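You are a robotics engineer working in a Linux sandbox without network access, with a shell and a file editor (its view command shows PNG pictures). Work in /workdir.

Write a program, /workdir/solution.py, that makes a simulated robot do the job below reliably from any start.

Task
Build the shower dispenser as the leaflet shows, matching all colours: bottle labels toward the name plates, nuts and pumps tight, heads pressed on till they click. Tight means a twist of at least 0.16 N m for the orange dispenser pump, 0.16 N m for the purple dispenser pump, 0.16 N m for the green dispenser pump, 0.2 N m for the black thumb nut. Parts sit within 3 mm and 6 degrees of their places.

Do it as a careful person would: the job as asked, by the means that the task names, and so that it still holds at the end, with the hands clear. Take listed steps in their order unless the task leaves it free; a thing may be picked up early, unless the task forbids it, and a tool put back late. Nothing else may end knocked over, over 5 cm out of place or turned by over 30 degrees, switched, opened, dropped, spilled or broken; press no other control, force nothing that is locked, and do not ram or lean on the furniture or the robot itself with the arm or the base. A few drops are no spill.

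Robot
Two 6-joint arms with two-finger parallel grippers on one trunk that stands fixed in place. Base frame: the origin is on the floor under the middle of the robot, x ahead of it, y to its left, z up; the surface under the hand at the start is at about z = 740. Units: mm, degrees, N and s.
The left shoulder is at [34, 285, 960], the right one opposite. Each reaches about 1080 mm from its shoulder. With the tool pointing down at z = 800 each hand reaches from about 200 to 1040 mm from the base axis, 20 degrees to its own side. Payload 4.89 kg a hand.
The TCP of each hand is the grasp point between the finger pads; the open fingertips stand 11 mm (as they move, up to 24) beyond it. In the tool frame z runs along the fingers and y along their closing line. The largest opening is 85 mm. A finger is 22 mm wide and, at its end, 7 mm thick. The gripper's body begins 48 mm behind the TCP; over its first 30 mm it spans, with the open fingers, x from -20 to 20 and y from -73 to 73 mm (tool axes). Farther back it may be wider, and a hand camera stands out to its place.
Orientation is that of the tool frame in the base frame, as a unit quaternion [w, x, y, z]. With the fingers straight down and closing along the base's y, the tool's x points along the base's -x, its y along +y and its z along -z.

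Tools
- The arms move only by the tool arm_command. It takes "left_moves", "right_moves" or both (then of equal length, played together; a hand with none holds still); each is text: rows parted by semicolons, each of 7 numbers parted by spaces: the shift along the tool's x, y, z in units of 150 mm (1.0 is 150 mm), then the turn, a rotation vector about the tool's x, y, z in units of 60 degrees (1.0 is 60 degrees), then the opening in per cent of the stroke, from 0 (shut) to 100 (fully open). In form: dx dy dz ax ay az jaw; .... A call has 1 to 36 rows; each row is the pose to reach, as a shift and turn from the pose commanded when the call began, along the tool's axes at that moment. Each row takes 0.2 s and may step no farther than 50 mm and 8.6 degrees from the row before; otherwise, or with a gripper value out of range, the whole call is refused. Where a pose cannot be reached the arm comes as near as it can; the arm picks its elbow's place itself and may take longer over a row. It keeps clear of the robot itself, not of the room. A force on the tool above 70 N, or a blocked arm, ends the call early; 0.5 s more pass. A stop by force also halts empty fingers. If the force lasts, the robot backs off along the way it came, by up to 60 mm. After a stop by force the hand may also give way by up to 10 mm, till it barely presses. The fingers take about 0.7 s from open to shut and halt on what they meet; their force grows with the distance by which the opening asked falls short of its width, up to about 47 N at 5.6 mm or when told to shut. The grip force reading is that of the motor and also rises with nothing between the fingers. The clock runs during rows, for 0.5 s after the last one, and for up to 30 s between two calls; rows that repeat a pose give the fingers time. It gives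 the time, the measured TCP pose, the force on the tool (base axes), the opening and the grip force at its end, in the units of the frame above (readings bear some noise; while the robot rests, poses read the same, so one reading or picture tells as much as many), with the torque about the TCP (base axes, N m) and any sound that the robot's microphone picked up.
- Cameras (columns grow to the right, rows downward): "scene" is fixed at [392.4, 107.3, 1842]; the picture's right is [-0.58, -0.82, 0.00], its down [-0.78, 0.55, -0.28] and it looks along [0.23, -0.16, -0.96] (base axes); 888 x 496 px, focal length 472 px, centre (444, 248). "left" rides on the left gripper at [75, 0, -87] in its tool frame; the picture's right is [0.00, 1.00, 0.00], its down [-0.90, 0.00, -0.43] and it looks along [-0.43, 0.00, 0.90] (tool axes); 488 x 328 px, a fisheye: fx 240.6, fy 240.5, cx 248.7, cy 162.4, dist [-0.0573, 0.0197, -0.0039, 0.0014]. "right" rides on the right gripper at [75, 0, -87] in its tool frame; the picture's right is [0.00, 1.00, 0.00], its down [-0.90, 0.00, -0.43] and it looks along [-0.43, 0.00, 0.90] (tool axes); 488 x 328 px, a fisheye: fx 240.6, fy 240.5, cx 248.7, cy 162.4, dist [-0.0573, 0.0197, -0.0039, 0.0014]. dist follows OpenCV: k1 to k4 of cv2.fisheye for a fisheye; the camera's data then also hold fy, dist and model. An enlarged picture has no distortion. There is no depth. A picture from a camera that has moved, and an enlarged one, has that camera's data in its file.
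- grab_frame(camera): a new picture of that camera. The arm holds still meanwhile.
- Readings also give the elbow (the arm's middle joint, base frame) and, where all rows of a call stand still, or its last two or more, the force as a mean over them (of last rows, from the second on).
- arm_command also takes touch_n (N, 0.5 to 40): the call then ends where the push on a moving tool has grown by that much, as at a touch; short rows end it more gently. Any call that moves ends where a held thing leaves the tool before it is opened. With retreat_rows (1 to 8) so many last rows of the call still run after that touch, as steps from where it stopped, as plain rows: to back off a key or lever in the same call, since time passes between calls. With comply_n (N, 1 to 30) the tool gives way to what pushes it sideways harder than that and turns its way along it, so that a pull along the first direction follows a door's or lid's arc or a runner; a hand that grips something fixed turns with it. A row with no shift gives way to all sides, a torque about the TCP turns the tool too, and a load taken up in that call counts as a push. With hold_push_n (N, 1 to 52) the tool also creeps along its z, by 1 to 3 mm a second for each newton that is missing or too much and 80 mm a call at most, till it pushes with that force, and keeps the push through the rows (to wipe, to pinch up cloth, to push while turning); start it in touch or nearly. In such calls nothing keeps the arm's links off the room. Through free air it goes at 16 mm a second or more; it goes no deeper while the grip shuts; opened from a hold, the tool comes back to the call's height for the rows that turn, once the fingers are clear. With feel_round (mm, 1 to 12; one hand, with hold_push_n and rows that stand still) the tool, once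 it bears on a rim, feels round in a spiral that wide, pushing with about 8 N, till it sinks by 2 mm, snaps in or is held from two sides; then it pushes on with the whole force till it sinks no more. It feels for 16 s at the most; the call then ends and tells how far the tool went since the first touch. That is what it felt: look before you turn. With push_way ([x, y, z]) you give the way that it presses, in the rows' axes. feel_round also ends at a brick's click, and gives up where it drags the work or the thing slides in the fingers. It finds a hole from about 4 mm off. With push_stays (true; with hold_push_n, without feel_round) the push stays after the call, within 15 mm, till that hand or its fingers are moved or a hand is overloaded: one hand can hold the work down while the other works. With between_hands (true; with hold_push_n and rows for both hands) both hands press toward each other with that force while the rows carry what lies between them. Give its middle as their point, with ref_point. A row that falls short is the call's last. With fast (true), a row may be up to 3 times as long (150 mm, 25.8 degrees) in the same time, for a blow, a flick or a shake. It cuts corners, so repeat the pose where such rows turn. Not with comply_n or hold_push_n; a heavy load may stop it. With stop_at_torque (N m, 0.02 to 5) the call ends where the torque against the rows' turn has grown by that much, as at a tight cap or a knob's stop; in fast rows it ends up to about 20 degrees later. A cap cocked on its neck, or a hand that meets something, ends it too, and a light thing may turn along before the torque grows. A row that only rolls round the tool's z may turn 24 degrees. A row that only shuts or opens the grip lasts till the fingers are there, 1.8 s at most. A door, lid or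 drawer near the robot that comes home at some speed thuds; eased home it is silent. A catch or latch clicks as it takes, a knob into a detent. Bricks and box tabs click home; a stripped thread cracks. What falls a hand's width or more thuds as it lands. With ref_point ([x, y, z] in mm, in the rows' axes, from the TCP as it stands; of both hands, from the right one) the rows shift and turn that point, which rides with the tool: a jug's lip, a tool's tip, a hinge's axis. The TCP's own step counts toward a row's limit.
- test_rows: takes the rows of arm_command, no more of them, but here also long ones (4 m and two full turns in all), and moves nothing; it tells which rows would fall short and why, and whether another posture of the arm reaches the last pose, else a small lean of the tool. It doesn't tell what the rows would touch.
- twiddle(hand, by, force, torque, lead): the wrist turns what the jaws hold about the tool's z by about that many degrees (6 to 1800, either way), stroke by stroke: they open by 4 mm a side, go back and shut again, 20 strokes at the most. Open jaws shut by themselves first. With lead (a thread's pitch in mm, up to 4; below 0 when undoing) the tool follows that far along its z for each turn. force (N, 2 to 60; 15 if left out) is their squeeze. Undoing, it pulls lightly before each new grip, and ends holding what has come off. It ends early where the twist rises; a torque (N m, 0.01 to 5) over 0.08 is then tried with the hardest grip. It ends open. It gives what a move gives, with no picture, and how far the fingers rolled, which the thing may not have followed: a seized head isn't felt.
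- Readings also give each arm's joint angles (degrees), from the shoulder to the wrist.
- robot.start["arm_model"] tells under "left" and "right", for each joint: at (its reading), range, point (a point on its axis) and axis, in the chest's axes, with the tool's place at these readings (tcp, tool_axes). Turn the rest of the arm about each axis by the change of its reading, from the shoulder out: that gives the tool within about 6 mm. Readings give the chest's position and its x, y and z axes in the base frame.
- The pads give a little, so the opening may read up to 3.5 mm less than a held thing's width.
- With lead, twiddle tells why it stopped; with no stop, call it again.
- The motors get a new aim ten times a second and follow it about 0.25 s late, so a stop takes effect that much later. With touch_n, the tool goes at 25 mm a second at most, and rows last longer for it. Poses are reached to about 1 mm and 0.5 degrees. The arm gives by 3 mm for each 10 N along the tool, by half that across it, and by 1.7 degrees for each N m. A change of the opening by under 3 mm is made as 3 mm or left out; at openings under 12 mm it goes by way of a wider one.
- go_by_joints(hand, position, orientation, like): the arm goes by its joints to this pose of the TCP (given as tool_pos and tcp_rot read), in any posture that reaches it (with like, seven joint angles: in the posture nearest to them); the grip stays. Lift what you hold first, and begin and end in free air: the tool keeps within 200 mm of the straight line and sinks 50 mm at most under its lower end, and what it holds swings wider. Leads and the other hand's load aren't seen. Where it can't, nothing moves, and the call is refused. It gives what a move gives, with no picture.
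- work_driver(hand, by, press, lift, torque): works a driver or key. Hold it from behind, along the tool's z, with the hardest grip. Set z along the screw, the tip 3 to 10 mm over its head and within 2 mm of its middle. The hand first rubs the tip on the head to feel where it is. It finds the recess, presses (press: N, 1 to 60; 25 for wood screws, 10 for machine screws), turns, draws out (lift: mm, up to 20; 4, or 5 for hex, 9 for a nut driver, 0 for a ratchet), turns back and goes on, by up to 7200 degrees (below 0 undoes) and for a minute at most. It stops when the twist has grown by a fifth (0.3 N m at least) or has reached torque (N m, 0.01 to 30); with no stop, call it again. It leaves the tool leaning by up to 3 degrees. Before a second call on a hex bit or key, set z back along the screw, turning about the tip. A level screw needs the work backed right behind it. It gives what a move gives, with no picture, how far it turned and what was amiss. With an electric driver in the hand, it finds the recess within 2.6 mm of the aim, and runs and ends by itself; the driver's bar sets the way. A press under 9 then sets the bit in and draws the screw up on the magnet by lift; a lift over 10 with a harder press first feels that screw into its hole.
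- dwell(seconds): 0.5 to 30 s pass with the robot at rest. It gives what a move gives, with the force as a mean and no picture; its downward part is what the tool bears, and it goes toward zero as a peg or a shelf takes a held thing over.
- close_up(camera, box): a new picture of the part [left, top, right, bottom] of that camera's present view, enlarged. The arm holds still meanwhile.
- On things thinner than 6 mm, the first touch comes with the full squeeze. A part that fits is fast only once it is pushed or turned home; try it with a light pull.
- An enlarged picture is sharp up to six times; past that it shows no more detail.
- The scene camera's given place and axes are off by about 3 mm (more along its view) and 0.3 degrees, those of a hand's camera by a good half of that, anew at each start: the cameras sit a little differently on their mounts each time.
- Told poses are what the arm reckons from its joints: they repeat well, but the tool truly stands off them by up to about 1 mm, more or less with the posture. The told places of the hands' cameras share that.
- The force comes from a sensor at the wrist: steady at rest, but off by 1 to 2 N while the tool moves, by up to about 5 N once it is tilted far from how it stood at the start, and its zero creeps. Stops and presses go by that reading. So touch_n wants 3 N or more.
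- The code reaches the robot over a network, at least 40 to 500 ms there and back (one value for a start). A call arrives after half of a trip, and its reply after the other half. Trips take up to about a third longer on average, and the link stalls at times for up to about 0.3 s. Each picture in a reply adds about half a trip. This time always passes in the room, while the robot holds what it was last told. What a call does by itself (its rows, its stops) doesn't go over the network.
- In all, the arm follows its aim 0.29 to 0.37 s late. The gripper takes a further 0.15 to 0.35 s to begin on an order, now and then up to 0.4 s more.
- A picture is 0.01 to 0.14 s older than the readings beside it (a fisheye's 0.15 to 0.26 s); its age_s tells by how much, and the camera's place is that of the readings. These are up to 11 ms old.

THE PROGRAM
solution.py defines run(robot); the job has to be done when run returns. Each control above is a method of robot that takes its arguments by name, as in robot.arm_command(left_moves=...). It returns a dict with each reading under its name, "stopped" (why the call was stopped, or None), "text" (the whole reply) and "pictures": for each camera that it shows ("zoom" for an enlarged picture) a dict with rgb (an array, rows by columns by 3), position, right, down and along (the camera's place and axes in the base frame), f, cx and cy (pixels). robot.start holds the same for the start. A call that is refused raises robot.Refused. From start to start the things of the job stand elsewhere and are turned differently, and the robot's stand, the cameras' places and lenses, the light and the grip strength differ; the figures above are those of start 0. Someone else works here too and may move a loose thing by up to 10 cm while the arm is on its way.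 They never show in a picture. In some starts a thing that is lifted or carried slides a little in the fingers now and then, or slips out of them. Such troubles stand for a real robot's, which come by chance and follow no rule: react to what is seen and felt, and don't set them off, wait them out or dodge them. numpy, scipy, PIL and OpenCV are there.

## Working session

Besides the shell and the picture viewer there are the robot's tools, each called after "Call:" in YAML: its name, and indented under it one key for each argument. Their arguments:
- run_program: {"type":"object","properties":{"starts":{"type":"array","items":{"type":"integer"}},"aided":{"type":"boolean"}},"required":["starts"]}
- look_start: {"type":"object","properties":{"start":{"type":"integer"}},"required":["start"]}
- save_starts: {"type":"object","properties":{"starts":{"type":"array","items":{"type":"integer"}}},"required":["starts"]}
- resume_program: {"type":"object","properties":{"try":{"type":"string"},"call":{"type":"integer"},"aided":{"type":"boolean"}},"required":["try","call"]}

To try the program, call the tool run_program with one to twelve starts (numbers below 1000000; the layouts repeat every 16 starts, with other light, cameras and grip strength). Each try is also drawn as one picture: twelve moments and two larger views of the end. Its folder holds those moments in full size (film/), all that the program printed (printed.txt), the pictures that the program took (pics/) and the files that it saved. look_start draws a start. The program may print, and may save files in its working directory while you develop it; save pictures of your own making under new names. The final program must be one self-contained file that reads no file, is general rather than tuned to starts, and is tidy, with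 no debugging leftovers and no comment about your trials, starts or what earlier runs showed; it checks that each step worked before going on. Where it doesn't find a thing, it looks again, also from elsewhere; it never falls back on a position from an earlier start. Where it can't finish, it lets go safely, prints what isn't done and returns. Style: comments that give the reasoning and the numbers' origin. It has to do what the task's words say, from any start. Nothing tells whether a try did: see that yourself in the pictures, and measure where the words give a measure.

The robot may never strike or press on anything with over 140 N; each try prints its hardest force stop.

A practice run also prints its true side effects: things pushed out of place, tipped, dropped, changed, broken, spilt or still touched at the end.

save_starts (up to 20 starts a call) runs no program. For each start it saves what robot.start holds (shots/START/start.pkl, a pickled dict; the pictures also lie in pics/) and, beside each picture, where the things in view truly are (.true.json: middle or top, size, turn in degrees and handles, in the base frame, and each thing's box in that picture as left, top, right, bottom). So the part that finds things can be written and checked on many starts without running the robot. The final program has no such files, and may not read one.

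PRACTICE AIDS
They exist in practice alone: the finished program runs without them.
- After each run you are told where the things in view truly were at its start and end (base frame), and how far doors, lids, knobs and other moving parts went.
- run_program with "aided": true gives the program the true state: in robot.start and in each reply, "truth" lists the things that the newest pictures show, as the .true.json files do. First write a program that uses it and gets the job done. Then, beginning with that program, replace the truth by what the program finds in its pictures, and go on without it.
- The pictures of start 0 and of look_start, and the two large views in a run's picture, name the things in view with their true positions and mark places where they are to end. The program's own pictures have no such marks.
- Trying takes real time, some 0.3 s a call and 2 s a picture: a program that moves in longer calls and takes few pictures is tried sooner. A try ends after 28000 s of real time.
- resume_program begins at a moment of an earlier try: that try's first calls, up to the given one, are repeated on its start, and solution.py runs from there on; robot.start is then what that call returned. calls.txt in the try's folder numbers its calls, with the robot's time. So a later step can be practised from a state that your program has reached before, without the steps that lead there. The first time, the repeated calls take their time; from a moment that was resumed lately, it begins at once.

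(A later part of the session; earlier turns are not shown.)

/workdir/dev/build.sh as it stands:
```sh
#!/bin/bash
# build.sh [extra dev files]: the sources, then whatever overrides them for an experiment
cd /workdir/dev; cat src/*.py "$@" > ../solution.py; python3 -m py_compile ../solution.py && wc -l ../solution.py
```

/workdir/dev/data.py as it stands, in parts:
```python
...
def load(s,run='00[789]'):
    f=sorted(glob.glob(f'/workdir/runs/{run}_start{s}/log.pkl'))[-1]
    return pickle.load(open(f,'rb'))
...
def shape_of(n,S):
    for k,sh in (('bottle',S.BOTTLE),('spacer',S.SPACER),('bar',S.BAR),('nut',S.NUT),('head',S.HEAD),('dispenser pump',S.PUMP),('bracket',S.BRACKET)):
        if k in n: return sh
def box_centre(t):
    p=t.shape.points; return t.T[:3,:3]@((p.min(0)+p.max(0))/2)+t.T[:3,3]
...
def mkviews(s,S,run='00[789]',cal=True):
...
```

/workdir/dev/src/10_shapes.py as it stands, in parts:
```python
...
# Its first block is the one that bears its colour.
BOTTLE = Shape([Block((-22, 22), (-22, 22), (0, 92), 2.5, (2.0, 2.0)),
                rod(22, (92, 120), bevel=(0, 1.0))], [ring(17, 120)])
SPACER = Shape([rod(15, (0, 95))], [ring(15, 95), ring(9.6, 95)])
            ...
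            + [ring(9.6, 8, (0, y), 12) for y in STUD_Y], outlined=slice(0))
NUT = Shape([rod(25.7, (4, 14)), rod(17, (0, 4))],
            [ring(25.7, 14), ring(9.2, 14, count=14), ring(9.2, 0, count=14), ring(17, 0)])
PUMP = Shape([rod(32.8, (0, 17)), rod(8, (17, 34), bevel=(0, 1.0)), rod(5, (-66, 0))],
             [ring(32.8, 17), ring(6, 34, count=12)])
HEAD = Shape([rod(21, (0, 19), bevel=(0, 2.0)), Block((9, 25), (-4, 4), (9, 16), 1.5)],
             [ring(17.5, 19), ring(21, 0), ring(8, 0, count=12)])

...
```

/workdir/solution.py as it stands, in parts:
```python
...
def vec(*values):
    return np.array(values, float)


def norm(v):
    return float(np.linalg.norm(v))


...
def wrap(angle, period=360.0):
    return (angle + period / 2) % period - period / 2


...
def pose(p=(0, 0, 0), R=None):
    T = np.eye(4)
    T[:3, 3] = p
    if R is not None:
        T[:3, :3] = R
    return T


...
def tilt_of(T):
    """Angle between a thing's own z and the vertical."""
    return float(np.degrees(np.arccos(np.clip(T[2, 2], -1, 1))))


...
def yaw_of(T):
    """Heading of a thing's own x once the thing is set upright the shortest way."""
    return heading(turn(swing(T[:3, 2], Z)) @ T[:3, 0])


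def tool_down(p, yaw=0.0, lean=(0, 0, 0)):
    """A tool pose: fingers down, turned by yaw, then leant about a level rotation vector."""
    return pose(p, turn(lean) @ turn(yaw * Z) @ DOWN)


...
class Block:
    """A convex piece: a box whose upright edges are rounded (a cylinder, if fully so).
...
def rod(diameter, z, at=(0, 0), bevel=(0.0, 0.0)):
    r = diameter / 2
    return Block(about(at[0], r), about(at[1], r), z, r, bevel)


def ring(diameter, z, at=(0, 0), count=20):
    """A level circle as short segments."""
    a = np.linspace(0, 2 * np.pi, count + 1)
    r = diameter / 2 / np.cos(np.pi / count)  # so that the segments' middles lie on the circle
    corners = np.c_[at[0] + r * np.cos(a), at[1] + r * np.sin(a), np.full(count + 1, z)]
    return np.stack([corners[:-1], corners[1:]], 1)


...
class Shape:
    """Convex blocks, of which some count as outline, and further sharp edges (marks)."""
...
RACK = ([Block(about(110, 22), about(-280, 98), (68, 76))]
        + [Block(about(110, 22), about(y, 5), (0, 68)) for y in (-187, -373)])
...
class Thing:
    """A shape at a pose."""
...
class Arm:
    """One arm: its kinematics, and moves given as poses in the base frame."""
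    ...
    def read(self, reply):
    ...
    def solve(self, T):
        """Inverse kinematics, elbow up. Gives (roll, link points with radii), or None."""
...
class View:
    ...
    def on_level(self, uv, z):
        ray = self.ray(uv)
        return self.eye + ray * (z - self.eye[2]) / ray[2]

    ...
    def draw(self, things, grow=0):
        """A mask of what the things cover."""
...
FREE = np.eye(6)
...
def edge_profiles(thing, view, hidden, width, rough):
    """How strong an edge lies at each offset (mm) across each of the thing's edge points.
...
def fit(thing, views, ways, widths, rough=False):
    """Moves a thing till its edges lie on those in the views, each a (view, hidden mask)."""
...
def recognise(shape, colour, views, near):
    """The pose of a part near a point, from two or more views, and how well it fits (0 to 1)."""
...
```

View /tmp/a.png

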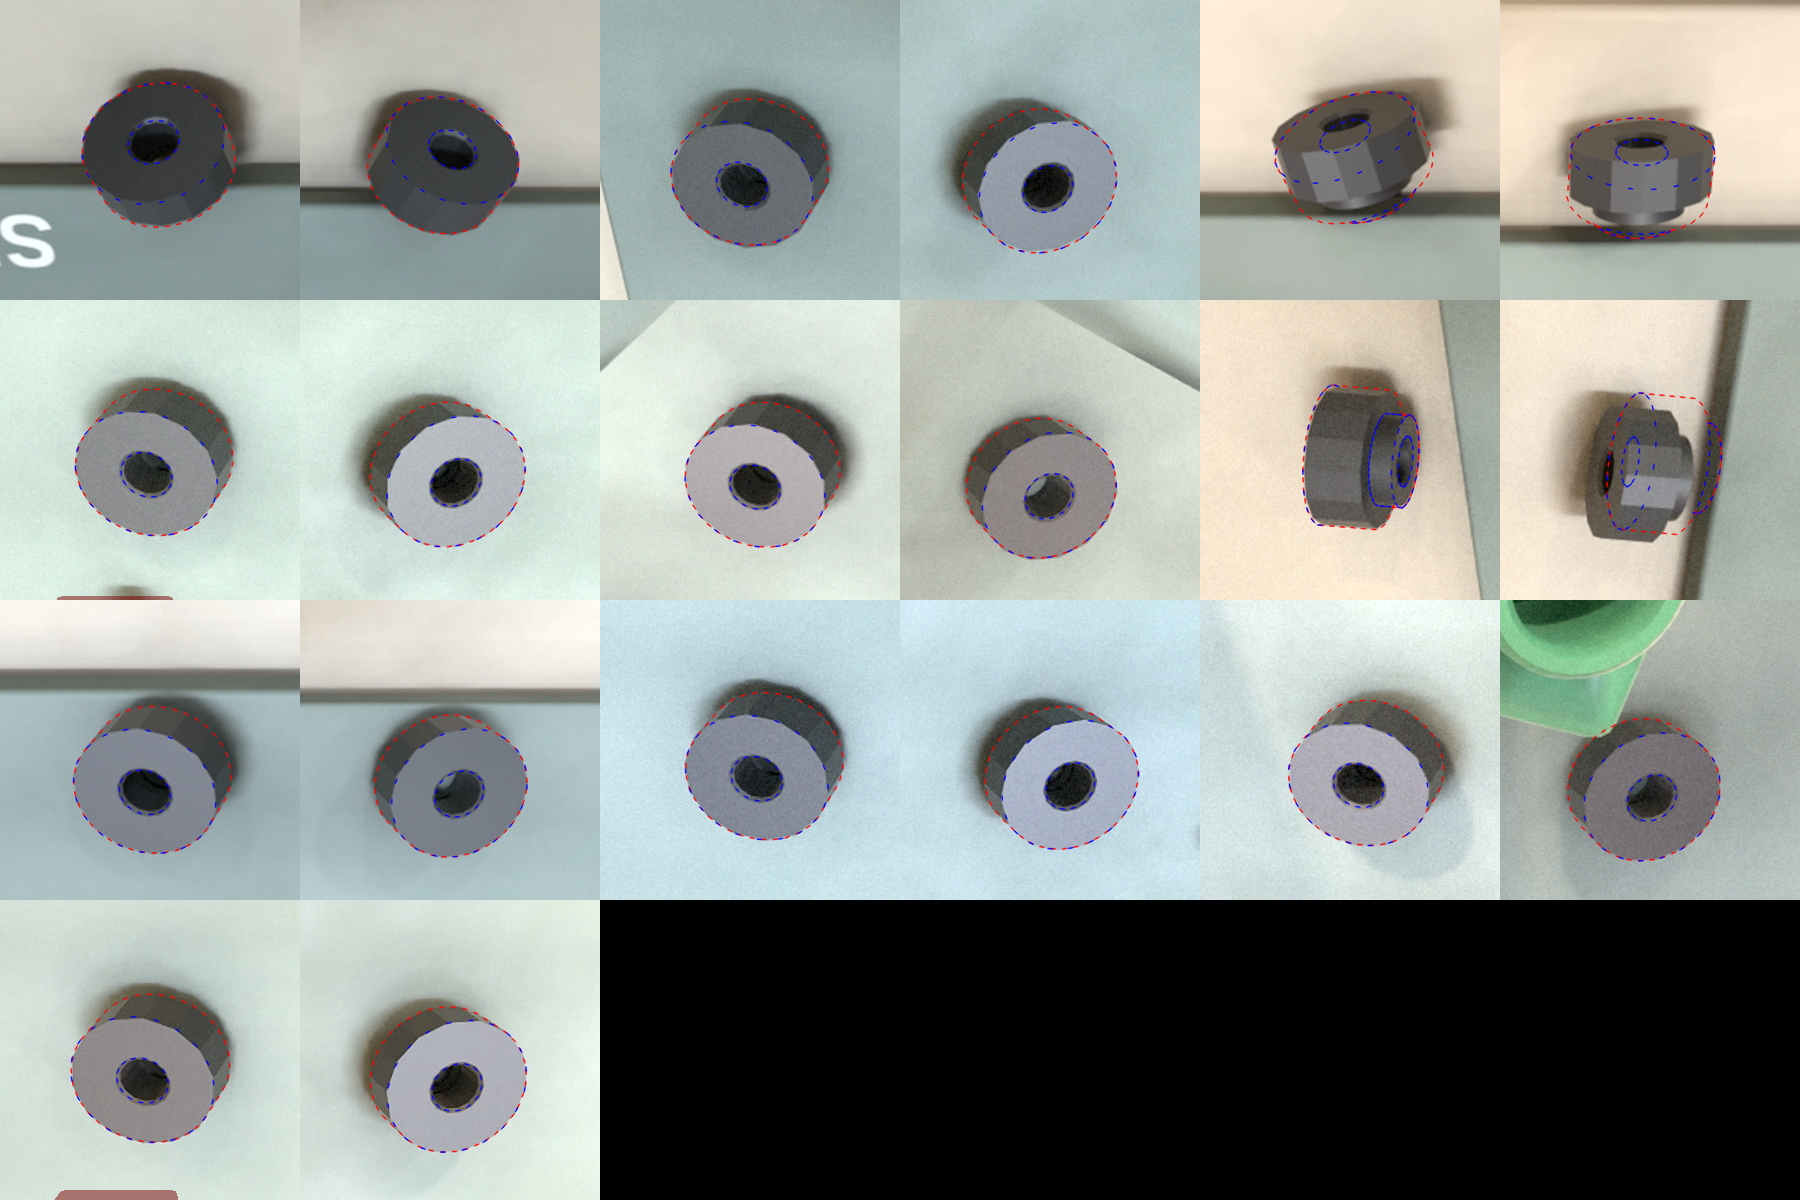

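```bash
cd /workdir/dev && python3 /tmp/t5.py bottle 0 5 8 9 13; cp /tmp/a.png /tmp/b.png; python3 /tmp/t5.py head 0 5 8 9 13
```

```text
0 o [-0.1 -0.3 -1.1] tilt 0.3/0 yaw -1.5 iou 0.94 sup 0.67 alt ['0.78 0.31 t166', '0.71 0.25 t23'] 0.3s
0 p [-0.  -0.1 -0.9] tilt 0.2/0 yaw 0.8 iou 0.98 sup 0.66 alt ['0.67 0.26 t157', '0.61 0.22 t110'] 0.3s
0 g [-0.  -0.8 -0.8] tilt 0.2/0 yaw -1.6 iou 0.79 sup 0.59 alt ['0.53 0.24 t58', '0.52 0.23 t58'] 0.3s
5 o [ 0.2 -0.1 -0.7] tilt 0.3/0 yaw 0.3 iou 0.87 sup 0.71 alt ['0.60 0.20 t56', '0.56 0.20 t70'] 0.3s
5 p [-0.1  0.3 -1.1] tilt 0.3/0 yaw -0.6 iou 0.98 sup 0.67 alt ['0.94 0.59 t179', '0.67 0.32 t25'] 0.3s
5 g [-0.2 -0.4 -0.6] tilt 0.2/0 yaw 1.7 iou 0.95 sup 0.64 alt ['0.64 0.20 t59', '0.57 0.23 t80'] 0.3s
8 o [ 0.5  0.5 -1.5] tilt 0.3/0 yaw -0.2 iou 0.79 sup 0.68 alt ['0.59 0.26 t130', '0.53 0.24 t74'] 0.4s
8 p [ 0.6  0.6 -2.6] tilt 0.1/0 yaw 1.9 iou 0.85 sup 0.63 alt ['0.52 0.24 t122', '0.54 0.21 t113'] 0.4s
8 g [ 0.4  0.8 -2.6] tilt 0.1/0 yaw -0.9 iou 0.92 sup 0.65 alt ['0.58 0.23 t71', '0.58 0.22 t116'] 0.4s
9 o [-0.1  0.2 -1.1] tilt 0.1/0 yaw 0.6 iou 0.89 sup 0.71 alt ['0.70 0.28 t22', '0.59 0.25 t89'] 0.4s
9 p [-0.1 -0.  -1.5] tilt 89.8/90 yaw -1.3 iou 0.90 sup 0.60 alt ['0.76 0.32 t90', '0.76 0.32 t90'] 0.4s
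9 g [-0.1 -0.2 -0.6] tilt 0.1/0 yaw 0.4 iou 0.98 sup 0.68 alt ['0.63 0.24 t90', '0.62 0.20 t80'] 0.4s
13 orange dispenser bottle none
13 purple dispenser bottle none
0 o [ 0.  -0.5  0.2] tilt 0.4/0 yaw 0.5 iou 0.92 sup 0.60 alt ['0.87 0.46 t81', '0.87 0.46 t82'] 0.5s
0 g [ 0.2  0.5 -0.8] tilt 1.5/0 yaw 0.6 iou 0.93 sup 0.58 alt ['0.87 0.45 t20', '0.84 0.45 t27'] 0.5s
5 o [0.  0.7 0.3] tilt 1.4/0 yaw 0.5 iou 0.92 sup 0.63 alt ['0.87 0.55 t19', '0.86 0.51 t20'] 0.5s
5 p [-0.4  0.1  0.9] tilt 1.2/0 yaw -0.4 iou 0.93 sup 0.65 alt ['0.86 0.54 t95', '0.86 0.54 t95'] 0.5s
5 g [-0.6  1.1  1. ] tilt 0.4/0 yaw -0.4 iou 0.95 sup 0.61 alt ['0.88 0.48 t90', '0.89 0.47 t86'] 0.5s
8 o [ 0.5  0.2 -1.7] tilt 0.6/0 yaw 0.8 iou 0.91 sup 0.65 alt ['0.87 0.52 t83', '0.87 0.52 t82'] 0.5s
8 p [-0.6 -0.4  1.1] tilt 4.9/0 yaw 3.4 iou 0.86 sup 0.52 alt ['0.62 0.35 t37', '0.56 0.33 t25'] 0.5s
8 g [ 0.4 -0.1 -1.4] tilt 0.9/0 yaw 0.4 iou 0.92 sup 0.58 alt ['0.88 0.48 t178', '0.86 0.47 t25'] 0.5s
9 o [-0.7  1.2  0.2] tilt 1.1/0 yaw 0.2 iou 0.89 sup 0.65 alt ['0.84 0.53 t76', '0.82 0.51 t90'] 0.5s
9 p [-0.5  0.2  0.1] tilt 38.4/39 yaw -4.6 iou 0.93 sup 0.62 alt ['0.86 0.50 t45', '0.86 0.50 t44'] 0.5s
9 g [-0.7  0.7  0.3] tilt 0.7/0 yaw 1.0 iou 0.96 sup 0.62 alt ['0.87 0.46 t86', '0.87 0.46 t86'] 0.5s
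13 o [ 0.1 -0.9  2.3] tilt 0.8/0 yaw 1.4 iou 0.93 sup 0.62 alt ['0.88 0.48 t87', '0.88 0.49 t87'] 0.5s
13 p [ 0.5 -0.1  2.9] tilt 1.2/0 yaw -0.4 iou 0.95 sup 0.63 alt ['0.88 0.48 t95', '0.88 0.48 t88'] 0.5s
13 g [ 0.4 -1.1  1.6] tilt 87.3/90 yaw 71.4 iou 0.83 sup 0.59 alt ['0.79 0.51 t103', '0.78 0.50 t96'] 0.5s
```

View /tmp/a.png

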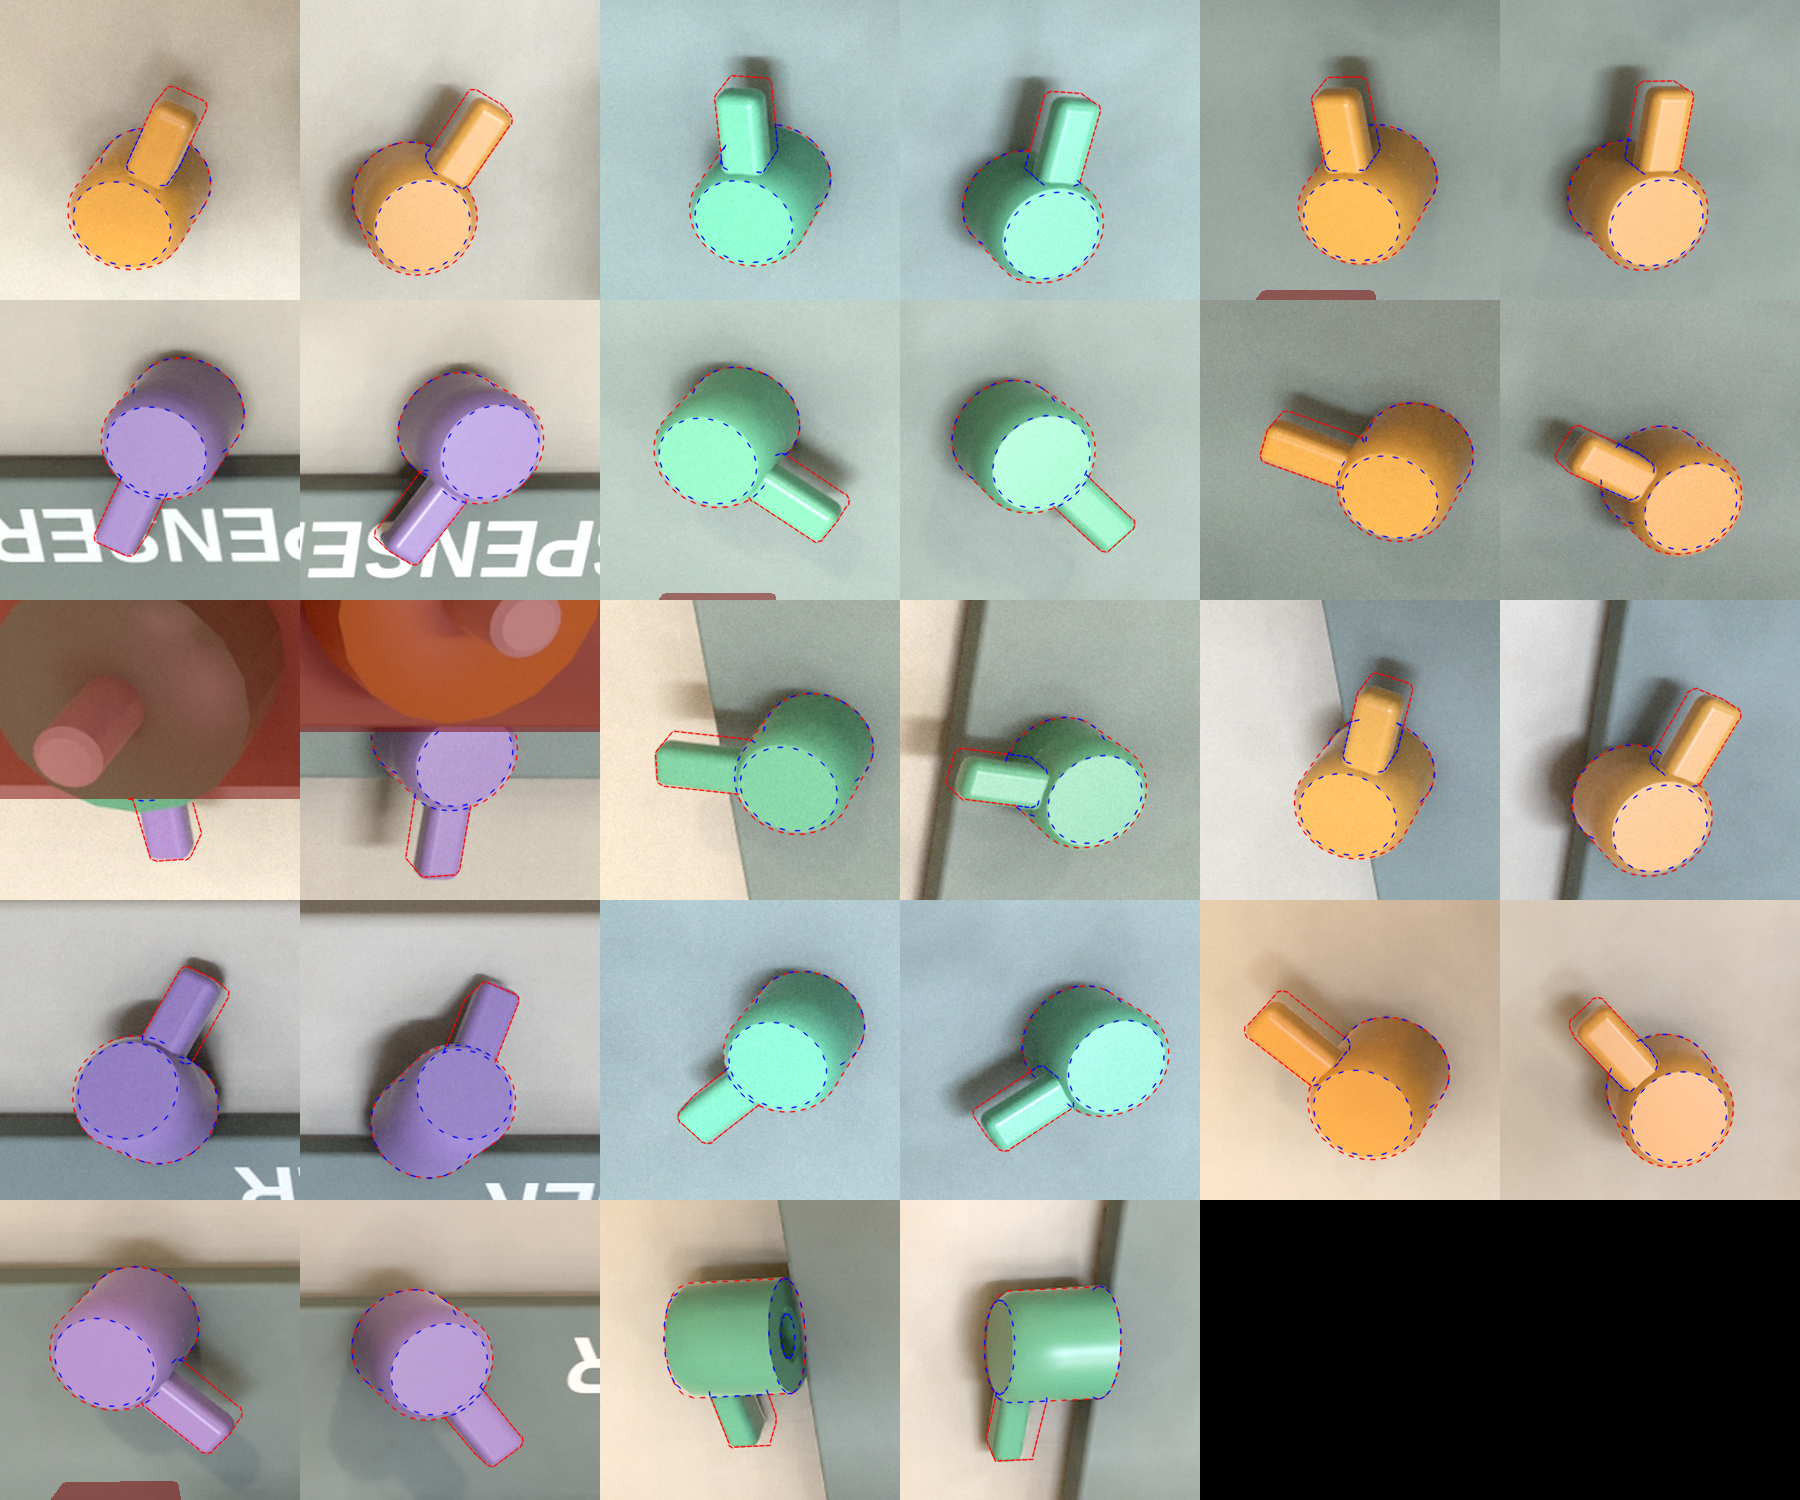

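View /tmp/b.png

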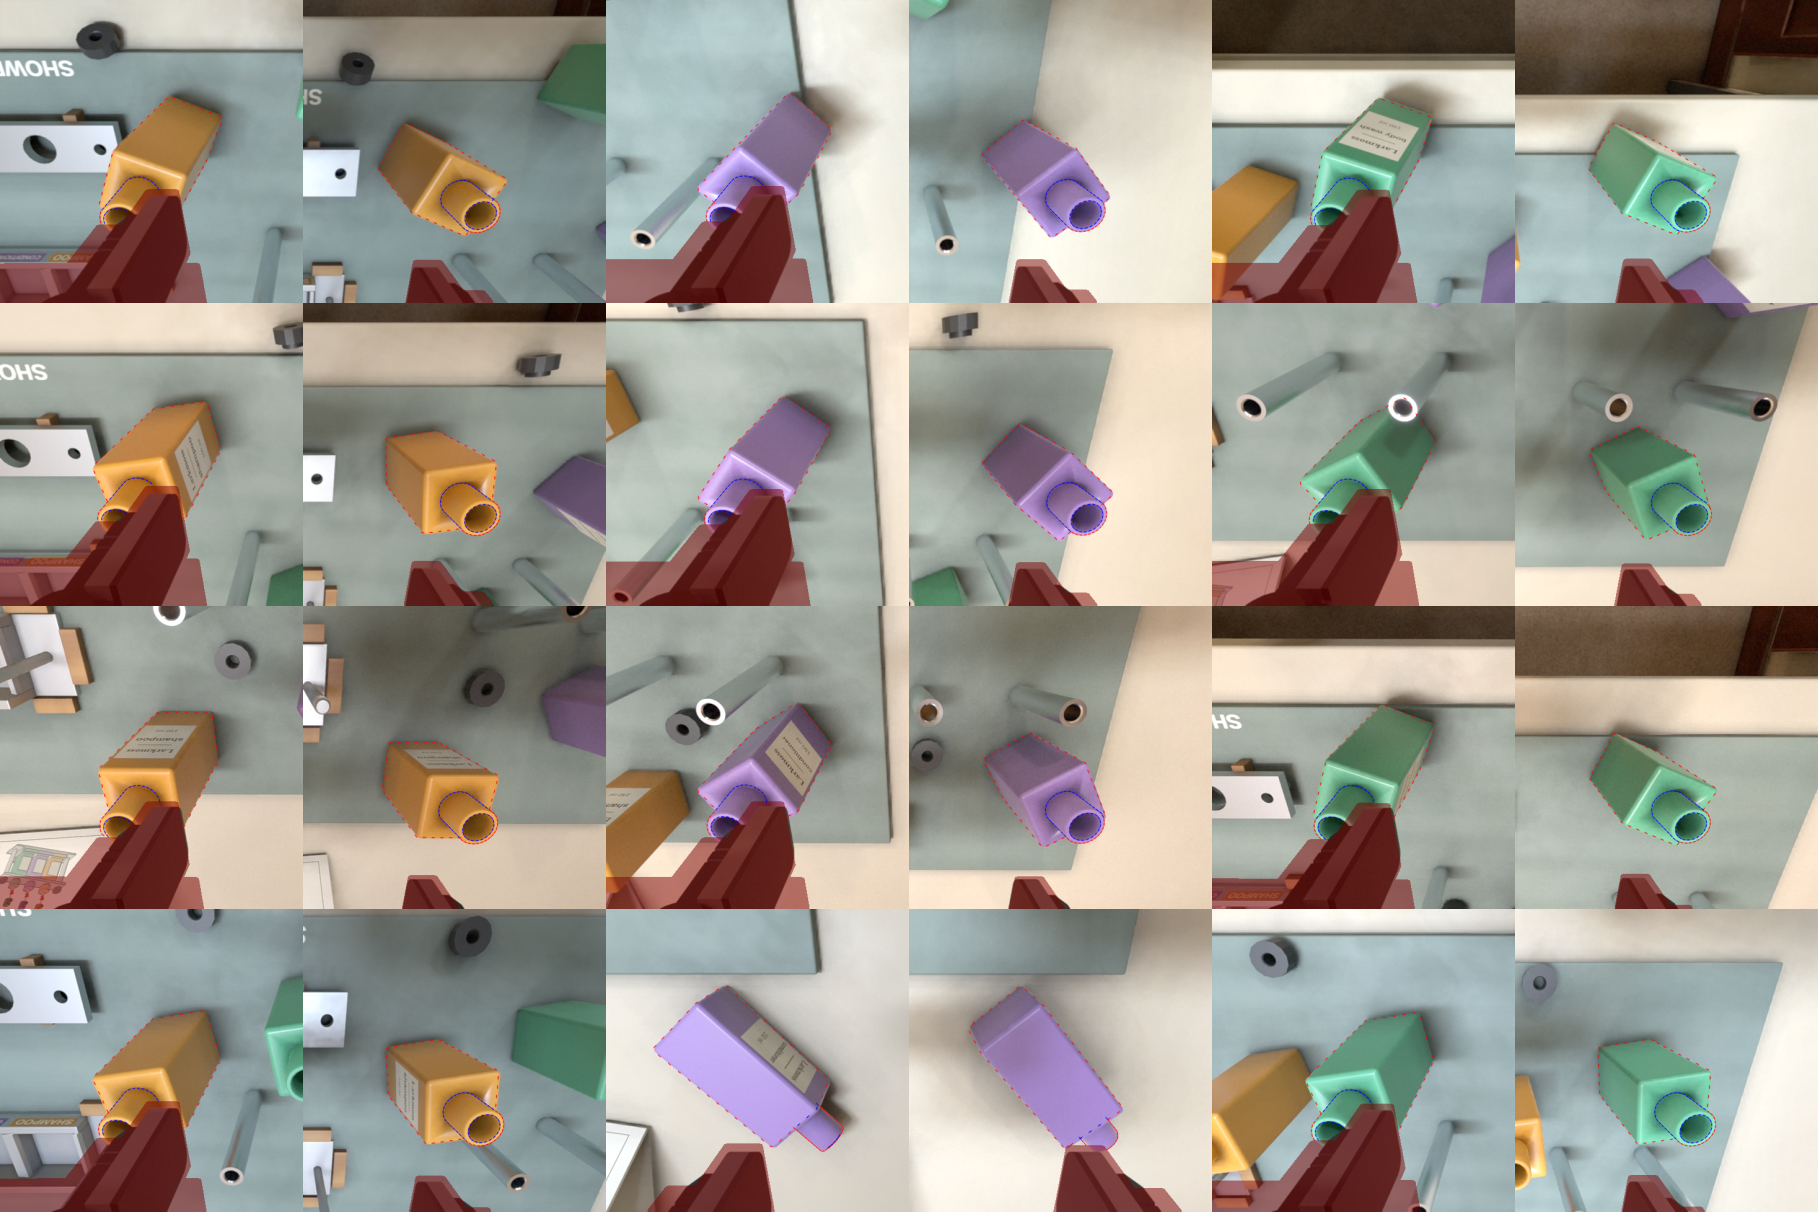

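```bash
cd /workdir/dev && cat ../runs/008_start13/printed.txt | head; cat > /tmp/t6.py <<'EOF'
import sys,time; sys.path.insert(0,'/workdir/dev')
from data import *; import solution as S
from solution import *
np.set_printoptions(precision=2,suppress=True,linewidth=200)
kind=sys.argv[1]
cases=[]
for s in (0,5,8,9,13):
    V,truth,B,cams=mkviews(s,S)
    L=[(tag,v) for tag,side,v in V if kind in tag]
    if s==13: print([t for t,v in L])
    rack=Thing(Shape(RACK),pose(B))
    for (tag,a),(tag2,b) in zip(L[::2],L[1::2]):
        if tag!=tag2: continue
        c=a.on_level(a.size/2,760)
        t=min([t for t in a.truth if t['name']==tag],key=lambda t:norm(t['centre']-c))
        vs=[(v,v.draw([v.hand,rack],4)) for v in(a,b)]
        R=recognise(shape_of(tag,S),tag.split()[0],vs,vec(*t['centre'])+[5,-5,0])
        if R[0] is None: continue
        R.sort(key=lambda r:-(r[1]*.5+r[2]))
        if kind=='nut' and t['tilt']==90: continue
        cases.append((R[0][0],vs,t))
def head(p):
    d,bev,top,x1,w,z0,z1,r,hole,bb=p
    return Shape([rod(d,(0,19),bevel=(bb,bev)),Block((9,x1),(-w,w),(z0,z1),r,(r,r))],[ring(top,19),ring(d-2*bb,0),ring(hole,0,count=12)])
def bottle(p):
    w,r,b0,b1,h,nd,nb,hole=p
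    return Shape([Block((-w,w),(-w,w),(0,h),r,(b0,b1)),rod(nd,(h,120),bevel=(0,nb))],[ring(hole,120)])
def nut(p):
    d,h,hole=p
    return Shape([rod(d,(h,14)),rod(17,(0,h))],[ring(d,14),ring(hole,14,count=14),ring(hole,0,count=14),ring(17,0)])
mk,p={'head':(head,[21,2,17.5,24.5,3.5,11,16.5,1.2,8,.3]),'bottle':(bottle,[22,2.5,2,2,92,22,1,17]),'nut':(nut,[25.7,4,9.2])}[kind]
def sharp(g,vs):
    v=[]
    for view,h in vs:
        pr=edge_profiles(g,view,h,1.0,False)
        if pr is not None: v.append((pr[3]*np.exp(-(pr[4]/.35)**2)).sum(1)/np.exp(-(pr[4]/.35)**2).sum())
    return np.concatenate(v).mean()
def score(p,keep=False):
    sh=mk(p); tot=0
    for i,(g,vs,t) in enumerate(cases):
        g=fit(Thing(sh,g.T,g.colour),vs,FREE,(1.2,1,.8)); tot+=sharp(g,vs)
        if keep: cases[i]=(g,vs,t)
    return tot/len(cases)
p=np.array(p,float); best=score(p,True); print(best)
for st in (.8,.4,.4,.2,.2):
    for i in range(len(p)):
        for sg in(1,-1):
            while True:
                q=p.copy(); q[i]+=sg*st
                if q[i]<0.05: break
                v=score(q)
                if v>best+1e-4: best,p=v,q
                else: break
    best=score(p,True); print(st,'%.3f'%best,p)
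print(np.array([[*(box_centre(g)-t['centre']),tilt_of(g.T),wrap(yaw_of(g.T)+90-t['yaw'],90)] for g,vs,t in cases]).T)
EOF
python3 /tmp/t6.py head & python3 /tmp/t6.py bottle > /tmp/o2; wait; cat /tmp/o2; python3 /tmp/t6.py nut
```

```text
the left arm cannot go that way
1798837284.199744 85.45120000839233
['orange pump head', 'orange pump head', 'purple pump head', 'purple pump head', 'green pump head', 'green pump head']
0.4527751885687806
0.8 0.492 [21.   2.  18.3 24.5  3.5 10.2 18.1  1.2  9.6  0.3]
0.4 0.507 [21.   2.4 18.3 24.5  3.5 11.4 18.5  1.2  9.6  0.3]
0.4 0.508 [21.   2.4 18.3 24.5  3.5 11.8 18.5  1.2 10.   0.3]
0.2 0.519 [21.2  2.4 18.1 24.7  3.7 12.2 18.1  1.2 10.   0.1]
0.2 0.523 [21.   2.2 18.1 24.7  3.9 12.4 17.9  1.2 10.   0.1]
[[  0.17   0.42   0.22  -0.49  -0.64   0.47   0.08   0.36  -0.5   -0.23  -0.9    0.18   0.49   0.32]
 [ -0.58   0.5    0.69   0.1    1.02   0.43   0.32   0.11   1.09   0.15   0.68  -0.71  -0.17  -0.39]
 [  0.12  -1.13  -0.05   0.6    0.7   -1.79  -0.38  -1.5   -0.1   -0.03   0.19   2.13   2.57   1.41]
 [  0.6    0.51   0.64   0.5    0.72   0.18   1.16   1.36   0.63  39.09   0.7    0.12   0.33  89.78]
 [  0.74   0.53   0.18  -0.36  -0.21   0.07   0.77   0.02   0.17  -4.72  -0.23   0.27  -0.5  -15.65]]
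['orange dispenser bottle', 'purple dispenser bottle', 'purple dispenser bottle', 'green dispenser bottle', 'green dispenser bottle']
0.5920723185494053
0.8 0.619 [22.   3.3  2.   0.4 92.  22.8  1.8 17. ]
0.4 0.619 [22.   3.3  2.   0.4 92.  22.8  1.8 17. ]
0.4 0.620 [22.   3.7  2.   0.4 92.  22.8  1.8 17. ]
0.2 0.621 [22.   3.5  1.8  0.2 92.  22.8  1.6 17. ]
0.2 0.621 [22.   3.5  1.8  0.2 92.  22.6  1.6 17. ]
[[ 0.06 -0.    0.15  0.27 -0.06 -0.15  0.5   0.64  0.55 -0.21 -0.19 -0.06]
 [-0.17  0.09 -0.81 -0.16  0.33 -0.18  0.52  0.69  0.73  0.21  0.11 -0.16]
 [-1.79 -1.05 -1.23 -1.22 -1.3  -0.78 -2.08 -2.68 -2.76 -1.21 -0.92 -0.96]
 [ 0.2   0.31  0.24  0.1   0.21  0.14  0.13  0.12  0.04  0.15 90.39  0.06]
 [-0.73  0.61 -0.43  0.32 -0.55 -0.02 -0.51  0.68 -0.12  0.13 -0.61 -0.16]]
['black thumb nut', 'black thumb nut', 'black thumb nut', 'black thumb nut']
0.5040842317418657
0.8 0.505 [25.7  4.   9.2]
0.4 0.509 [25.7  3.6  9.6]
0.4 0.508 [25.7  3.6  9.6]
0.2 0.508 [25.7  3.6  9.6]
0.2 0.508 [25.7  3.6  9.6]
[[ -0.49   0.33  -0.14   0.41   0.11  -0.69   0.27   0.31]
 [ -0.18  -0.17   0.37   0.83   0.08   0.41  -0.04  -0.37]
 [ -2.08  -1.38   0.13  -2.74  -1.5   -0.39  -2.07   2.06]
 [ 55.31   0.17   0.25   0.31   0.23   0.19   0.07   0.22]
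 [ 13.87 -23.48  10.92   9.22  -9.18   0.82 -36.65 -23.38]]
```

```bash
cd /workdir/dev && python3 - <<'EOF'
p='/workdir/dev/src/10_shapes.py'; s=open(p).read()
s=s.replace("""(0, 92), 2.5, (2.0, 2.0)),
                rod(22, (92, 120), bevel=(0, 1.0))]""","""(0, 92), 3.5, (1.8, 0.3)),
                rod(22.5, (92, 120), bevel=(0, 1.6))]""")
s=s.replace("""NUT = Shape([rod(25.7, (4, 14)), rod(17, (0, 4))],
            [ring(25.7, 14), ring(9.2, 14, count=14), ring(9.2, 0, count=14), ring(17, 0)])""","""NUT = Shape([rod(25.7, (3.8, 14)), rod(16.5, (0, 3.8))],
            [ring(25.7, 14), ring(9.5, 14, count=14), ring(9.5, 0, count=14), ring(16.5, 0)])""")
s=s.replace("""HEAD = Shape([rod(21, (0, 19), bevel=(0, 2.0)), Block((9, 25), (-4, 4), (9, 16), 1.5)],
             [ring(17.5, 19), ring(21, 0), ring(8, 0, count=12)])""","""HEAD = Shape([rod(21, (0, 19), bevel=(0, 2.2)),
              Block((9, 24.8), (-3.8, 3.8), (12.3, 18), 1.2, (1.2, 1.2))],
             [ring(18.1, 19), ring(20.8, 0), ring(10, 0, count=12)])""")
open(p,'w').write(s)
EOF
./build.sh; cat > /tmp/t7.py <<'EOF'
import sys,pickle; sys.path.insert(0,'/workdir')
from solution import *
class R: pass
r=R(); r.start=pickle.load(open('/workdir/shots/13/start.pkl','rb'))
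a=Arm(r,'left'); print(a.shoulder,a.ranges.tolist())
for p in ((820,242,960),(870,22,960),(715,-40,960)): print(p,a.solve(tool_down(p)) is not None)
import json
for s in range(16):
    r.start=pickle.load(open(f'/workdir/shots/{s}/start.pkl','rb')); print(s,r.start['chest position'],r.start['chest axes'][0],r.start['left_tool_pos'],r.start['right_tool_pos'],r.start['pictures']['scene']['position'])
EOF
python3 /tmp/t7.py
```

```text
825 ../solution.py
[ 60.  419.9 960. ] [[-170.0, 170.0], [-95.0, 112.0], [0.0, 0.0], [2.0, 164.0], [-66.0, 273.0], [-170.0, 170.0], [-175.0, 175.0]]
(820, 242, 960) True
(870, 22, 960) False
(715, -40, 960) True
0 [-0.0, -0.1, 959.9] [1.0, -0.0002, 0.0] [526.3, 192.9, 1080.9] [547.6, -336.7, 1097.9] [ 392.4  107.3 1842. ]
1 [0.1, -0.0, 959.9] [1.0, -0.0002, 0.0] [526.3, 192.8, 1020.8] [708.3, -299.9, 1015.3] [ 275.3 -213.7 1824.9]
2 [0.0, 0.0, 960.0] [1.0, -0.0002, 0.0] [677.6, 243.5, 1010.3] [601.1, -200.8, 1036.3] [ 192.    63.5 1810.9]
3 [0.1, 0.1, 960.0] [1.0, -0.0002, 0.0] [638.7, 476.2, 1010.8] [550.3, -105.5, 1012.0] [ 368.1  235.8 1895. ]
4 [0.0, 0.0, 959.9] [1.0, 0.0, 0.0] [558.2, 204.8, 1001.8] [492.6, -267.8, 1083.2] [ 478.8  -78.1 1829.1]
5 [0.0, -0.1, 959.9] [1.0, -0.0002, 0.0] [699.8, 399.1, 1011.8] [582.7, -226.4, 1014.7] [ 456.   134.8 1793.5]
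6 [0.1, -0.1, 959.8] [1.0, -0.0002, 0.0] [521.9, 202.0, 1036.7] [507.4, -237.1, 1032.9] [ 309.8  458.7 2149.9]
7 [0.1, 0.0, 960.1] [1.0, -0.0002, 0.0] [556.3, 262.8, 1089.2] [636.3, -308.9, 1001.2] [ 435.4  -89.6 1801.2]
8 [-0.1, -0.1, 960.1] [1.0, -0.0002, 0.0] [596.1, 434.7, 1094.2] [630.2, -162.5, 1043.3] [ 226.9   29.  1728.1]
9 [0.0, 0.1, 959.9] [1.0, -0.0002, 0.0] [652.8, 346.5, 1001.0] [508.4, -234.9, 1100.8] [ 279.6  119.3 1825.6]
10 [0.0, -0.3, 959.9] [1.0, -0.0002, 0.0] [507.6, 238.0, 1102.9] [622.2, -204.5, 999.9] [ 476.9 -138.1 1845. ]
11 [0.1, -0.0, 960.0] [1.0, 0.0, 0.0] [598.9, 259.2, 1040.6] [535.2, -166.5, 1082.2] [ 227.1 -265.6 2146. ]
12 [0.0, 0.1, 960.1] [1.0, 0.0, 0.0] [706.0, 255.9, 1004.5] [528.4, -312.2, 1069.3] [ 327.4 -400.6 2135.6]
13 [-0.0, -0.1, 960.0] [1.0, -0.0002, 0.0] [574.0, 268.2, 1054.2] [618.9, -182.5, 1029.2] [ 225.4 -385.7 2127.6]
14 [-0.1, 0.0, 960.1] [1.0, -0.0002, 0.0] [644.7, 335.4, 1040.8] [556.0, -249.5, 1051.2] [ 306.6   68.2 1833.7]
15 [0.2, 0.2, 960.1] [1.0, -0.0002, 0.0] [627.3, 468.0, 1050.0] [618.9, -132.3, 1017.3] [ 357.9  323.7 1814.5]
```

```bash
cd /workdir && ls runs/004_start0/pics | head -50 | tr '\n' ' '; echo; ls runs/005_start0/pics | grep png | tr '\n' ' '; echo; ls runs/006_start0/pics | grep png| tr '\n' ' '; cat dev/mont.py; cat dev/e3.py | head -70
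```

```text
000_left.json 000_left.png 000_right.json 000_right.png 000_scene.json 000_scene.png 003_zoom.json 003_zoom.png 004_zoom.json 004_zoom.png 005_zoom.json 005_zoom.png 006_zoom.json 006_zoom.png 007_zoom.json 007_zoom.png 009_zoom.json 009_zoom.png 010_zoom.json 010_zoom.png 011_zoom.json 011_zoom.png 012_zoom.json 012_zoom.png 014_zoom.json 014_zoom.png 015_zoom.json 015_zoom.png 016_zoom.json 016_zoom.png 019_zoom.json 019_zoom.png 020_zoom.json 020_zoom.png 021_zoom.json 021_zoom.png 023_zoom.json 023_zoom.png 024_zoom.json 024_zoom.png 025_zoom.json 025_zoom.png 026_zoom.json 026_zoom.png 030_zoom.json 030_zoom.png 031_zoom.json 031_zoom.png 034_zoom.json 034_zoom.png 
000_left.png 000_right.png 000_scene.png 011_zoom.png 018_zoom.png 023_left.png 034_zoom.png 042_zoom.png 047_left.png 057_zoom.png 063_zoom.png 068_left.png 079_zoom.png 085_zoom.png 090_left.png 100_zoom.png 106_zoom.png 111_left.png 122_zoom.png 128_zoom.png 132_scene.png 
133_scene.png 142_zoom.png 149_right.png 152_right.png 155_right.png 158_right.png 159_zoom.png 169_zoom.png 176_right.png 179_right.png 180_zoom.png 190_zoom.png 196_right.png 199_right.png 201_right.png 203_right.png 205_right.png 208_right.png 209_zoom.png import sys,glob
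import numpy as np
from PIL import Image,ImageDraw
# usage: mont.py out cols scale files...
out,cols,sc=sys.argv[1],int(sys.argv[2]),float(sys.argv[3]); fs=sys.argv[4:]
ims=[Image.open(f).convert('RGB') for f in fs]
def br(i):
    a=np.asarray(i)/255.; a=np.clip(a/max(.3,np.percentile(a,99.5)),0,1)**.75
    return Image.fromarray((a*255).astype('uint8'))
ims=[br(i).resize((int(i.width*sc),int(i.height*sc)),Image.LANCZOS) for i in ims]
w=max(i.width for i in ims);h=max(i.height for i in ims)
M=Image.new('RGB',(w*cols,h*((len(ims)+cols-1)//cols)))
for k,(i,f) in enumerate(zip(ims,fs)):
    ImageDraw.Draw(i).text((3,3),f.split('/')[-1],fill=(255,255,0))
    M.paste(i,((k%cols)*w,(k//cols)*h))
M.save(out)
def run(robot):
    b=Bot(robot); h='left'; t0=time.time()
    b.go('right',[550,-500,1050])
    for xy,yaw,y in (((531,77),67,-32),((601,291),132,-90),((471,197),-111,-148)):
        g=yaw if abs(yaw)<100 else yaw-180*np.sign(yaw)
        pick(b,h,xy,843,g,44,safe=1000)
        b.zoom(h,b.pose(h)[0]+[0,0,-20],130)
        g2=-90 if g==yaw else 90
        over(b,h,(680,y),885,g2)
        b.zoom(h,[680,y,790],130)
        r=b.go(h,[680,y,843],down(g2),touch_n=6); print(extra(r))
        let(b,h,44); tr(b,h,'bottle')
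    print(time.time()-t0)
    for xy,y in (((635,140),14),((635,220),-194)):
        pick(b,h,xy,844,90,15,safe=1010)
        b.zoom(h,b.pose(h)[0]+[0,0,-50],130)
        over(b,h,(680,y),975,90)
        b.zoom(h,[680,y,875],60)
        r=b.go(h,[680,y,845],down(90),touch_n=6); print(extra(r))
        let(b,h,15); tr(b,h,'spacer')
    b.go(h,[550,300,1000]); h='right'
    pick(b,h,(540,-90),761+tip(40)-6,90,40,safe=940)
    b.zoom(h,b.pose(h)[0]+[0,0,-20],200)
    over(b,h,(680,-90),902,90)
    b.zoom(h,[680,-90,875],200)
    r=b.go(h,[680,-90,860],down(90),touch_n=6); print(extra(r))
    let(b,h,40); tr(b,'scene','')
    print(time.time()-t0)
```

```bash
cd /workdir && P=runs/005_start0/pics; Q=runs/006_start0/pics; python3 dev/mont.py /tmp/a.png 4 0.9 $P/011_zoom.png $P/042_zoom.png $P/079_zoom.png $P/085_zoom.png $P/122_zoom.png $P/128_zoom.png $Q/142_zoom.png $Q/159_zoom.png $Q/169_zoom.png $Q/180_zoom.png $Q/190_zoom.png $Q/209_zoom.png
```

```text
(no output)
```

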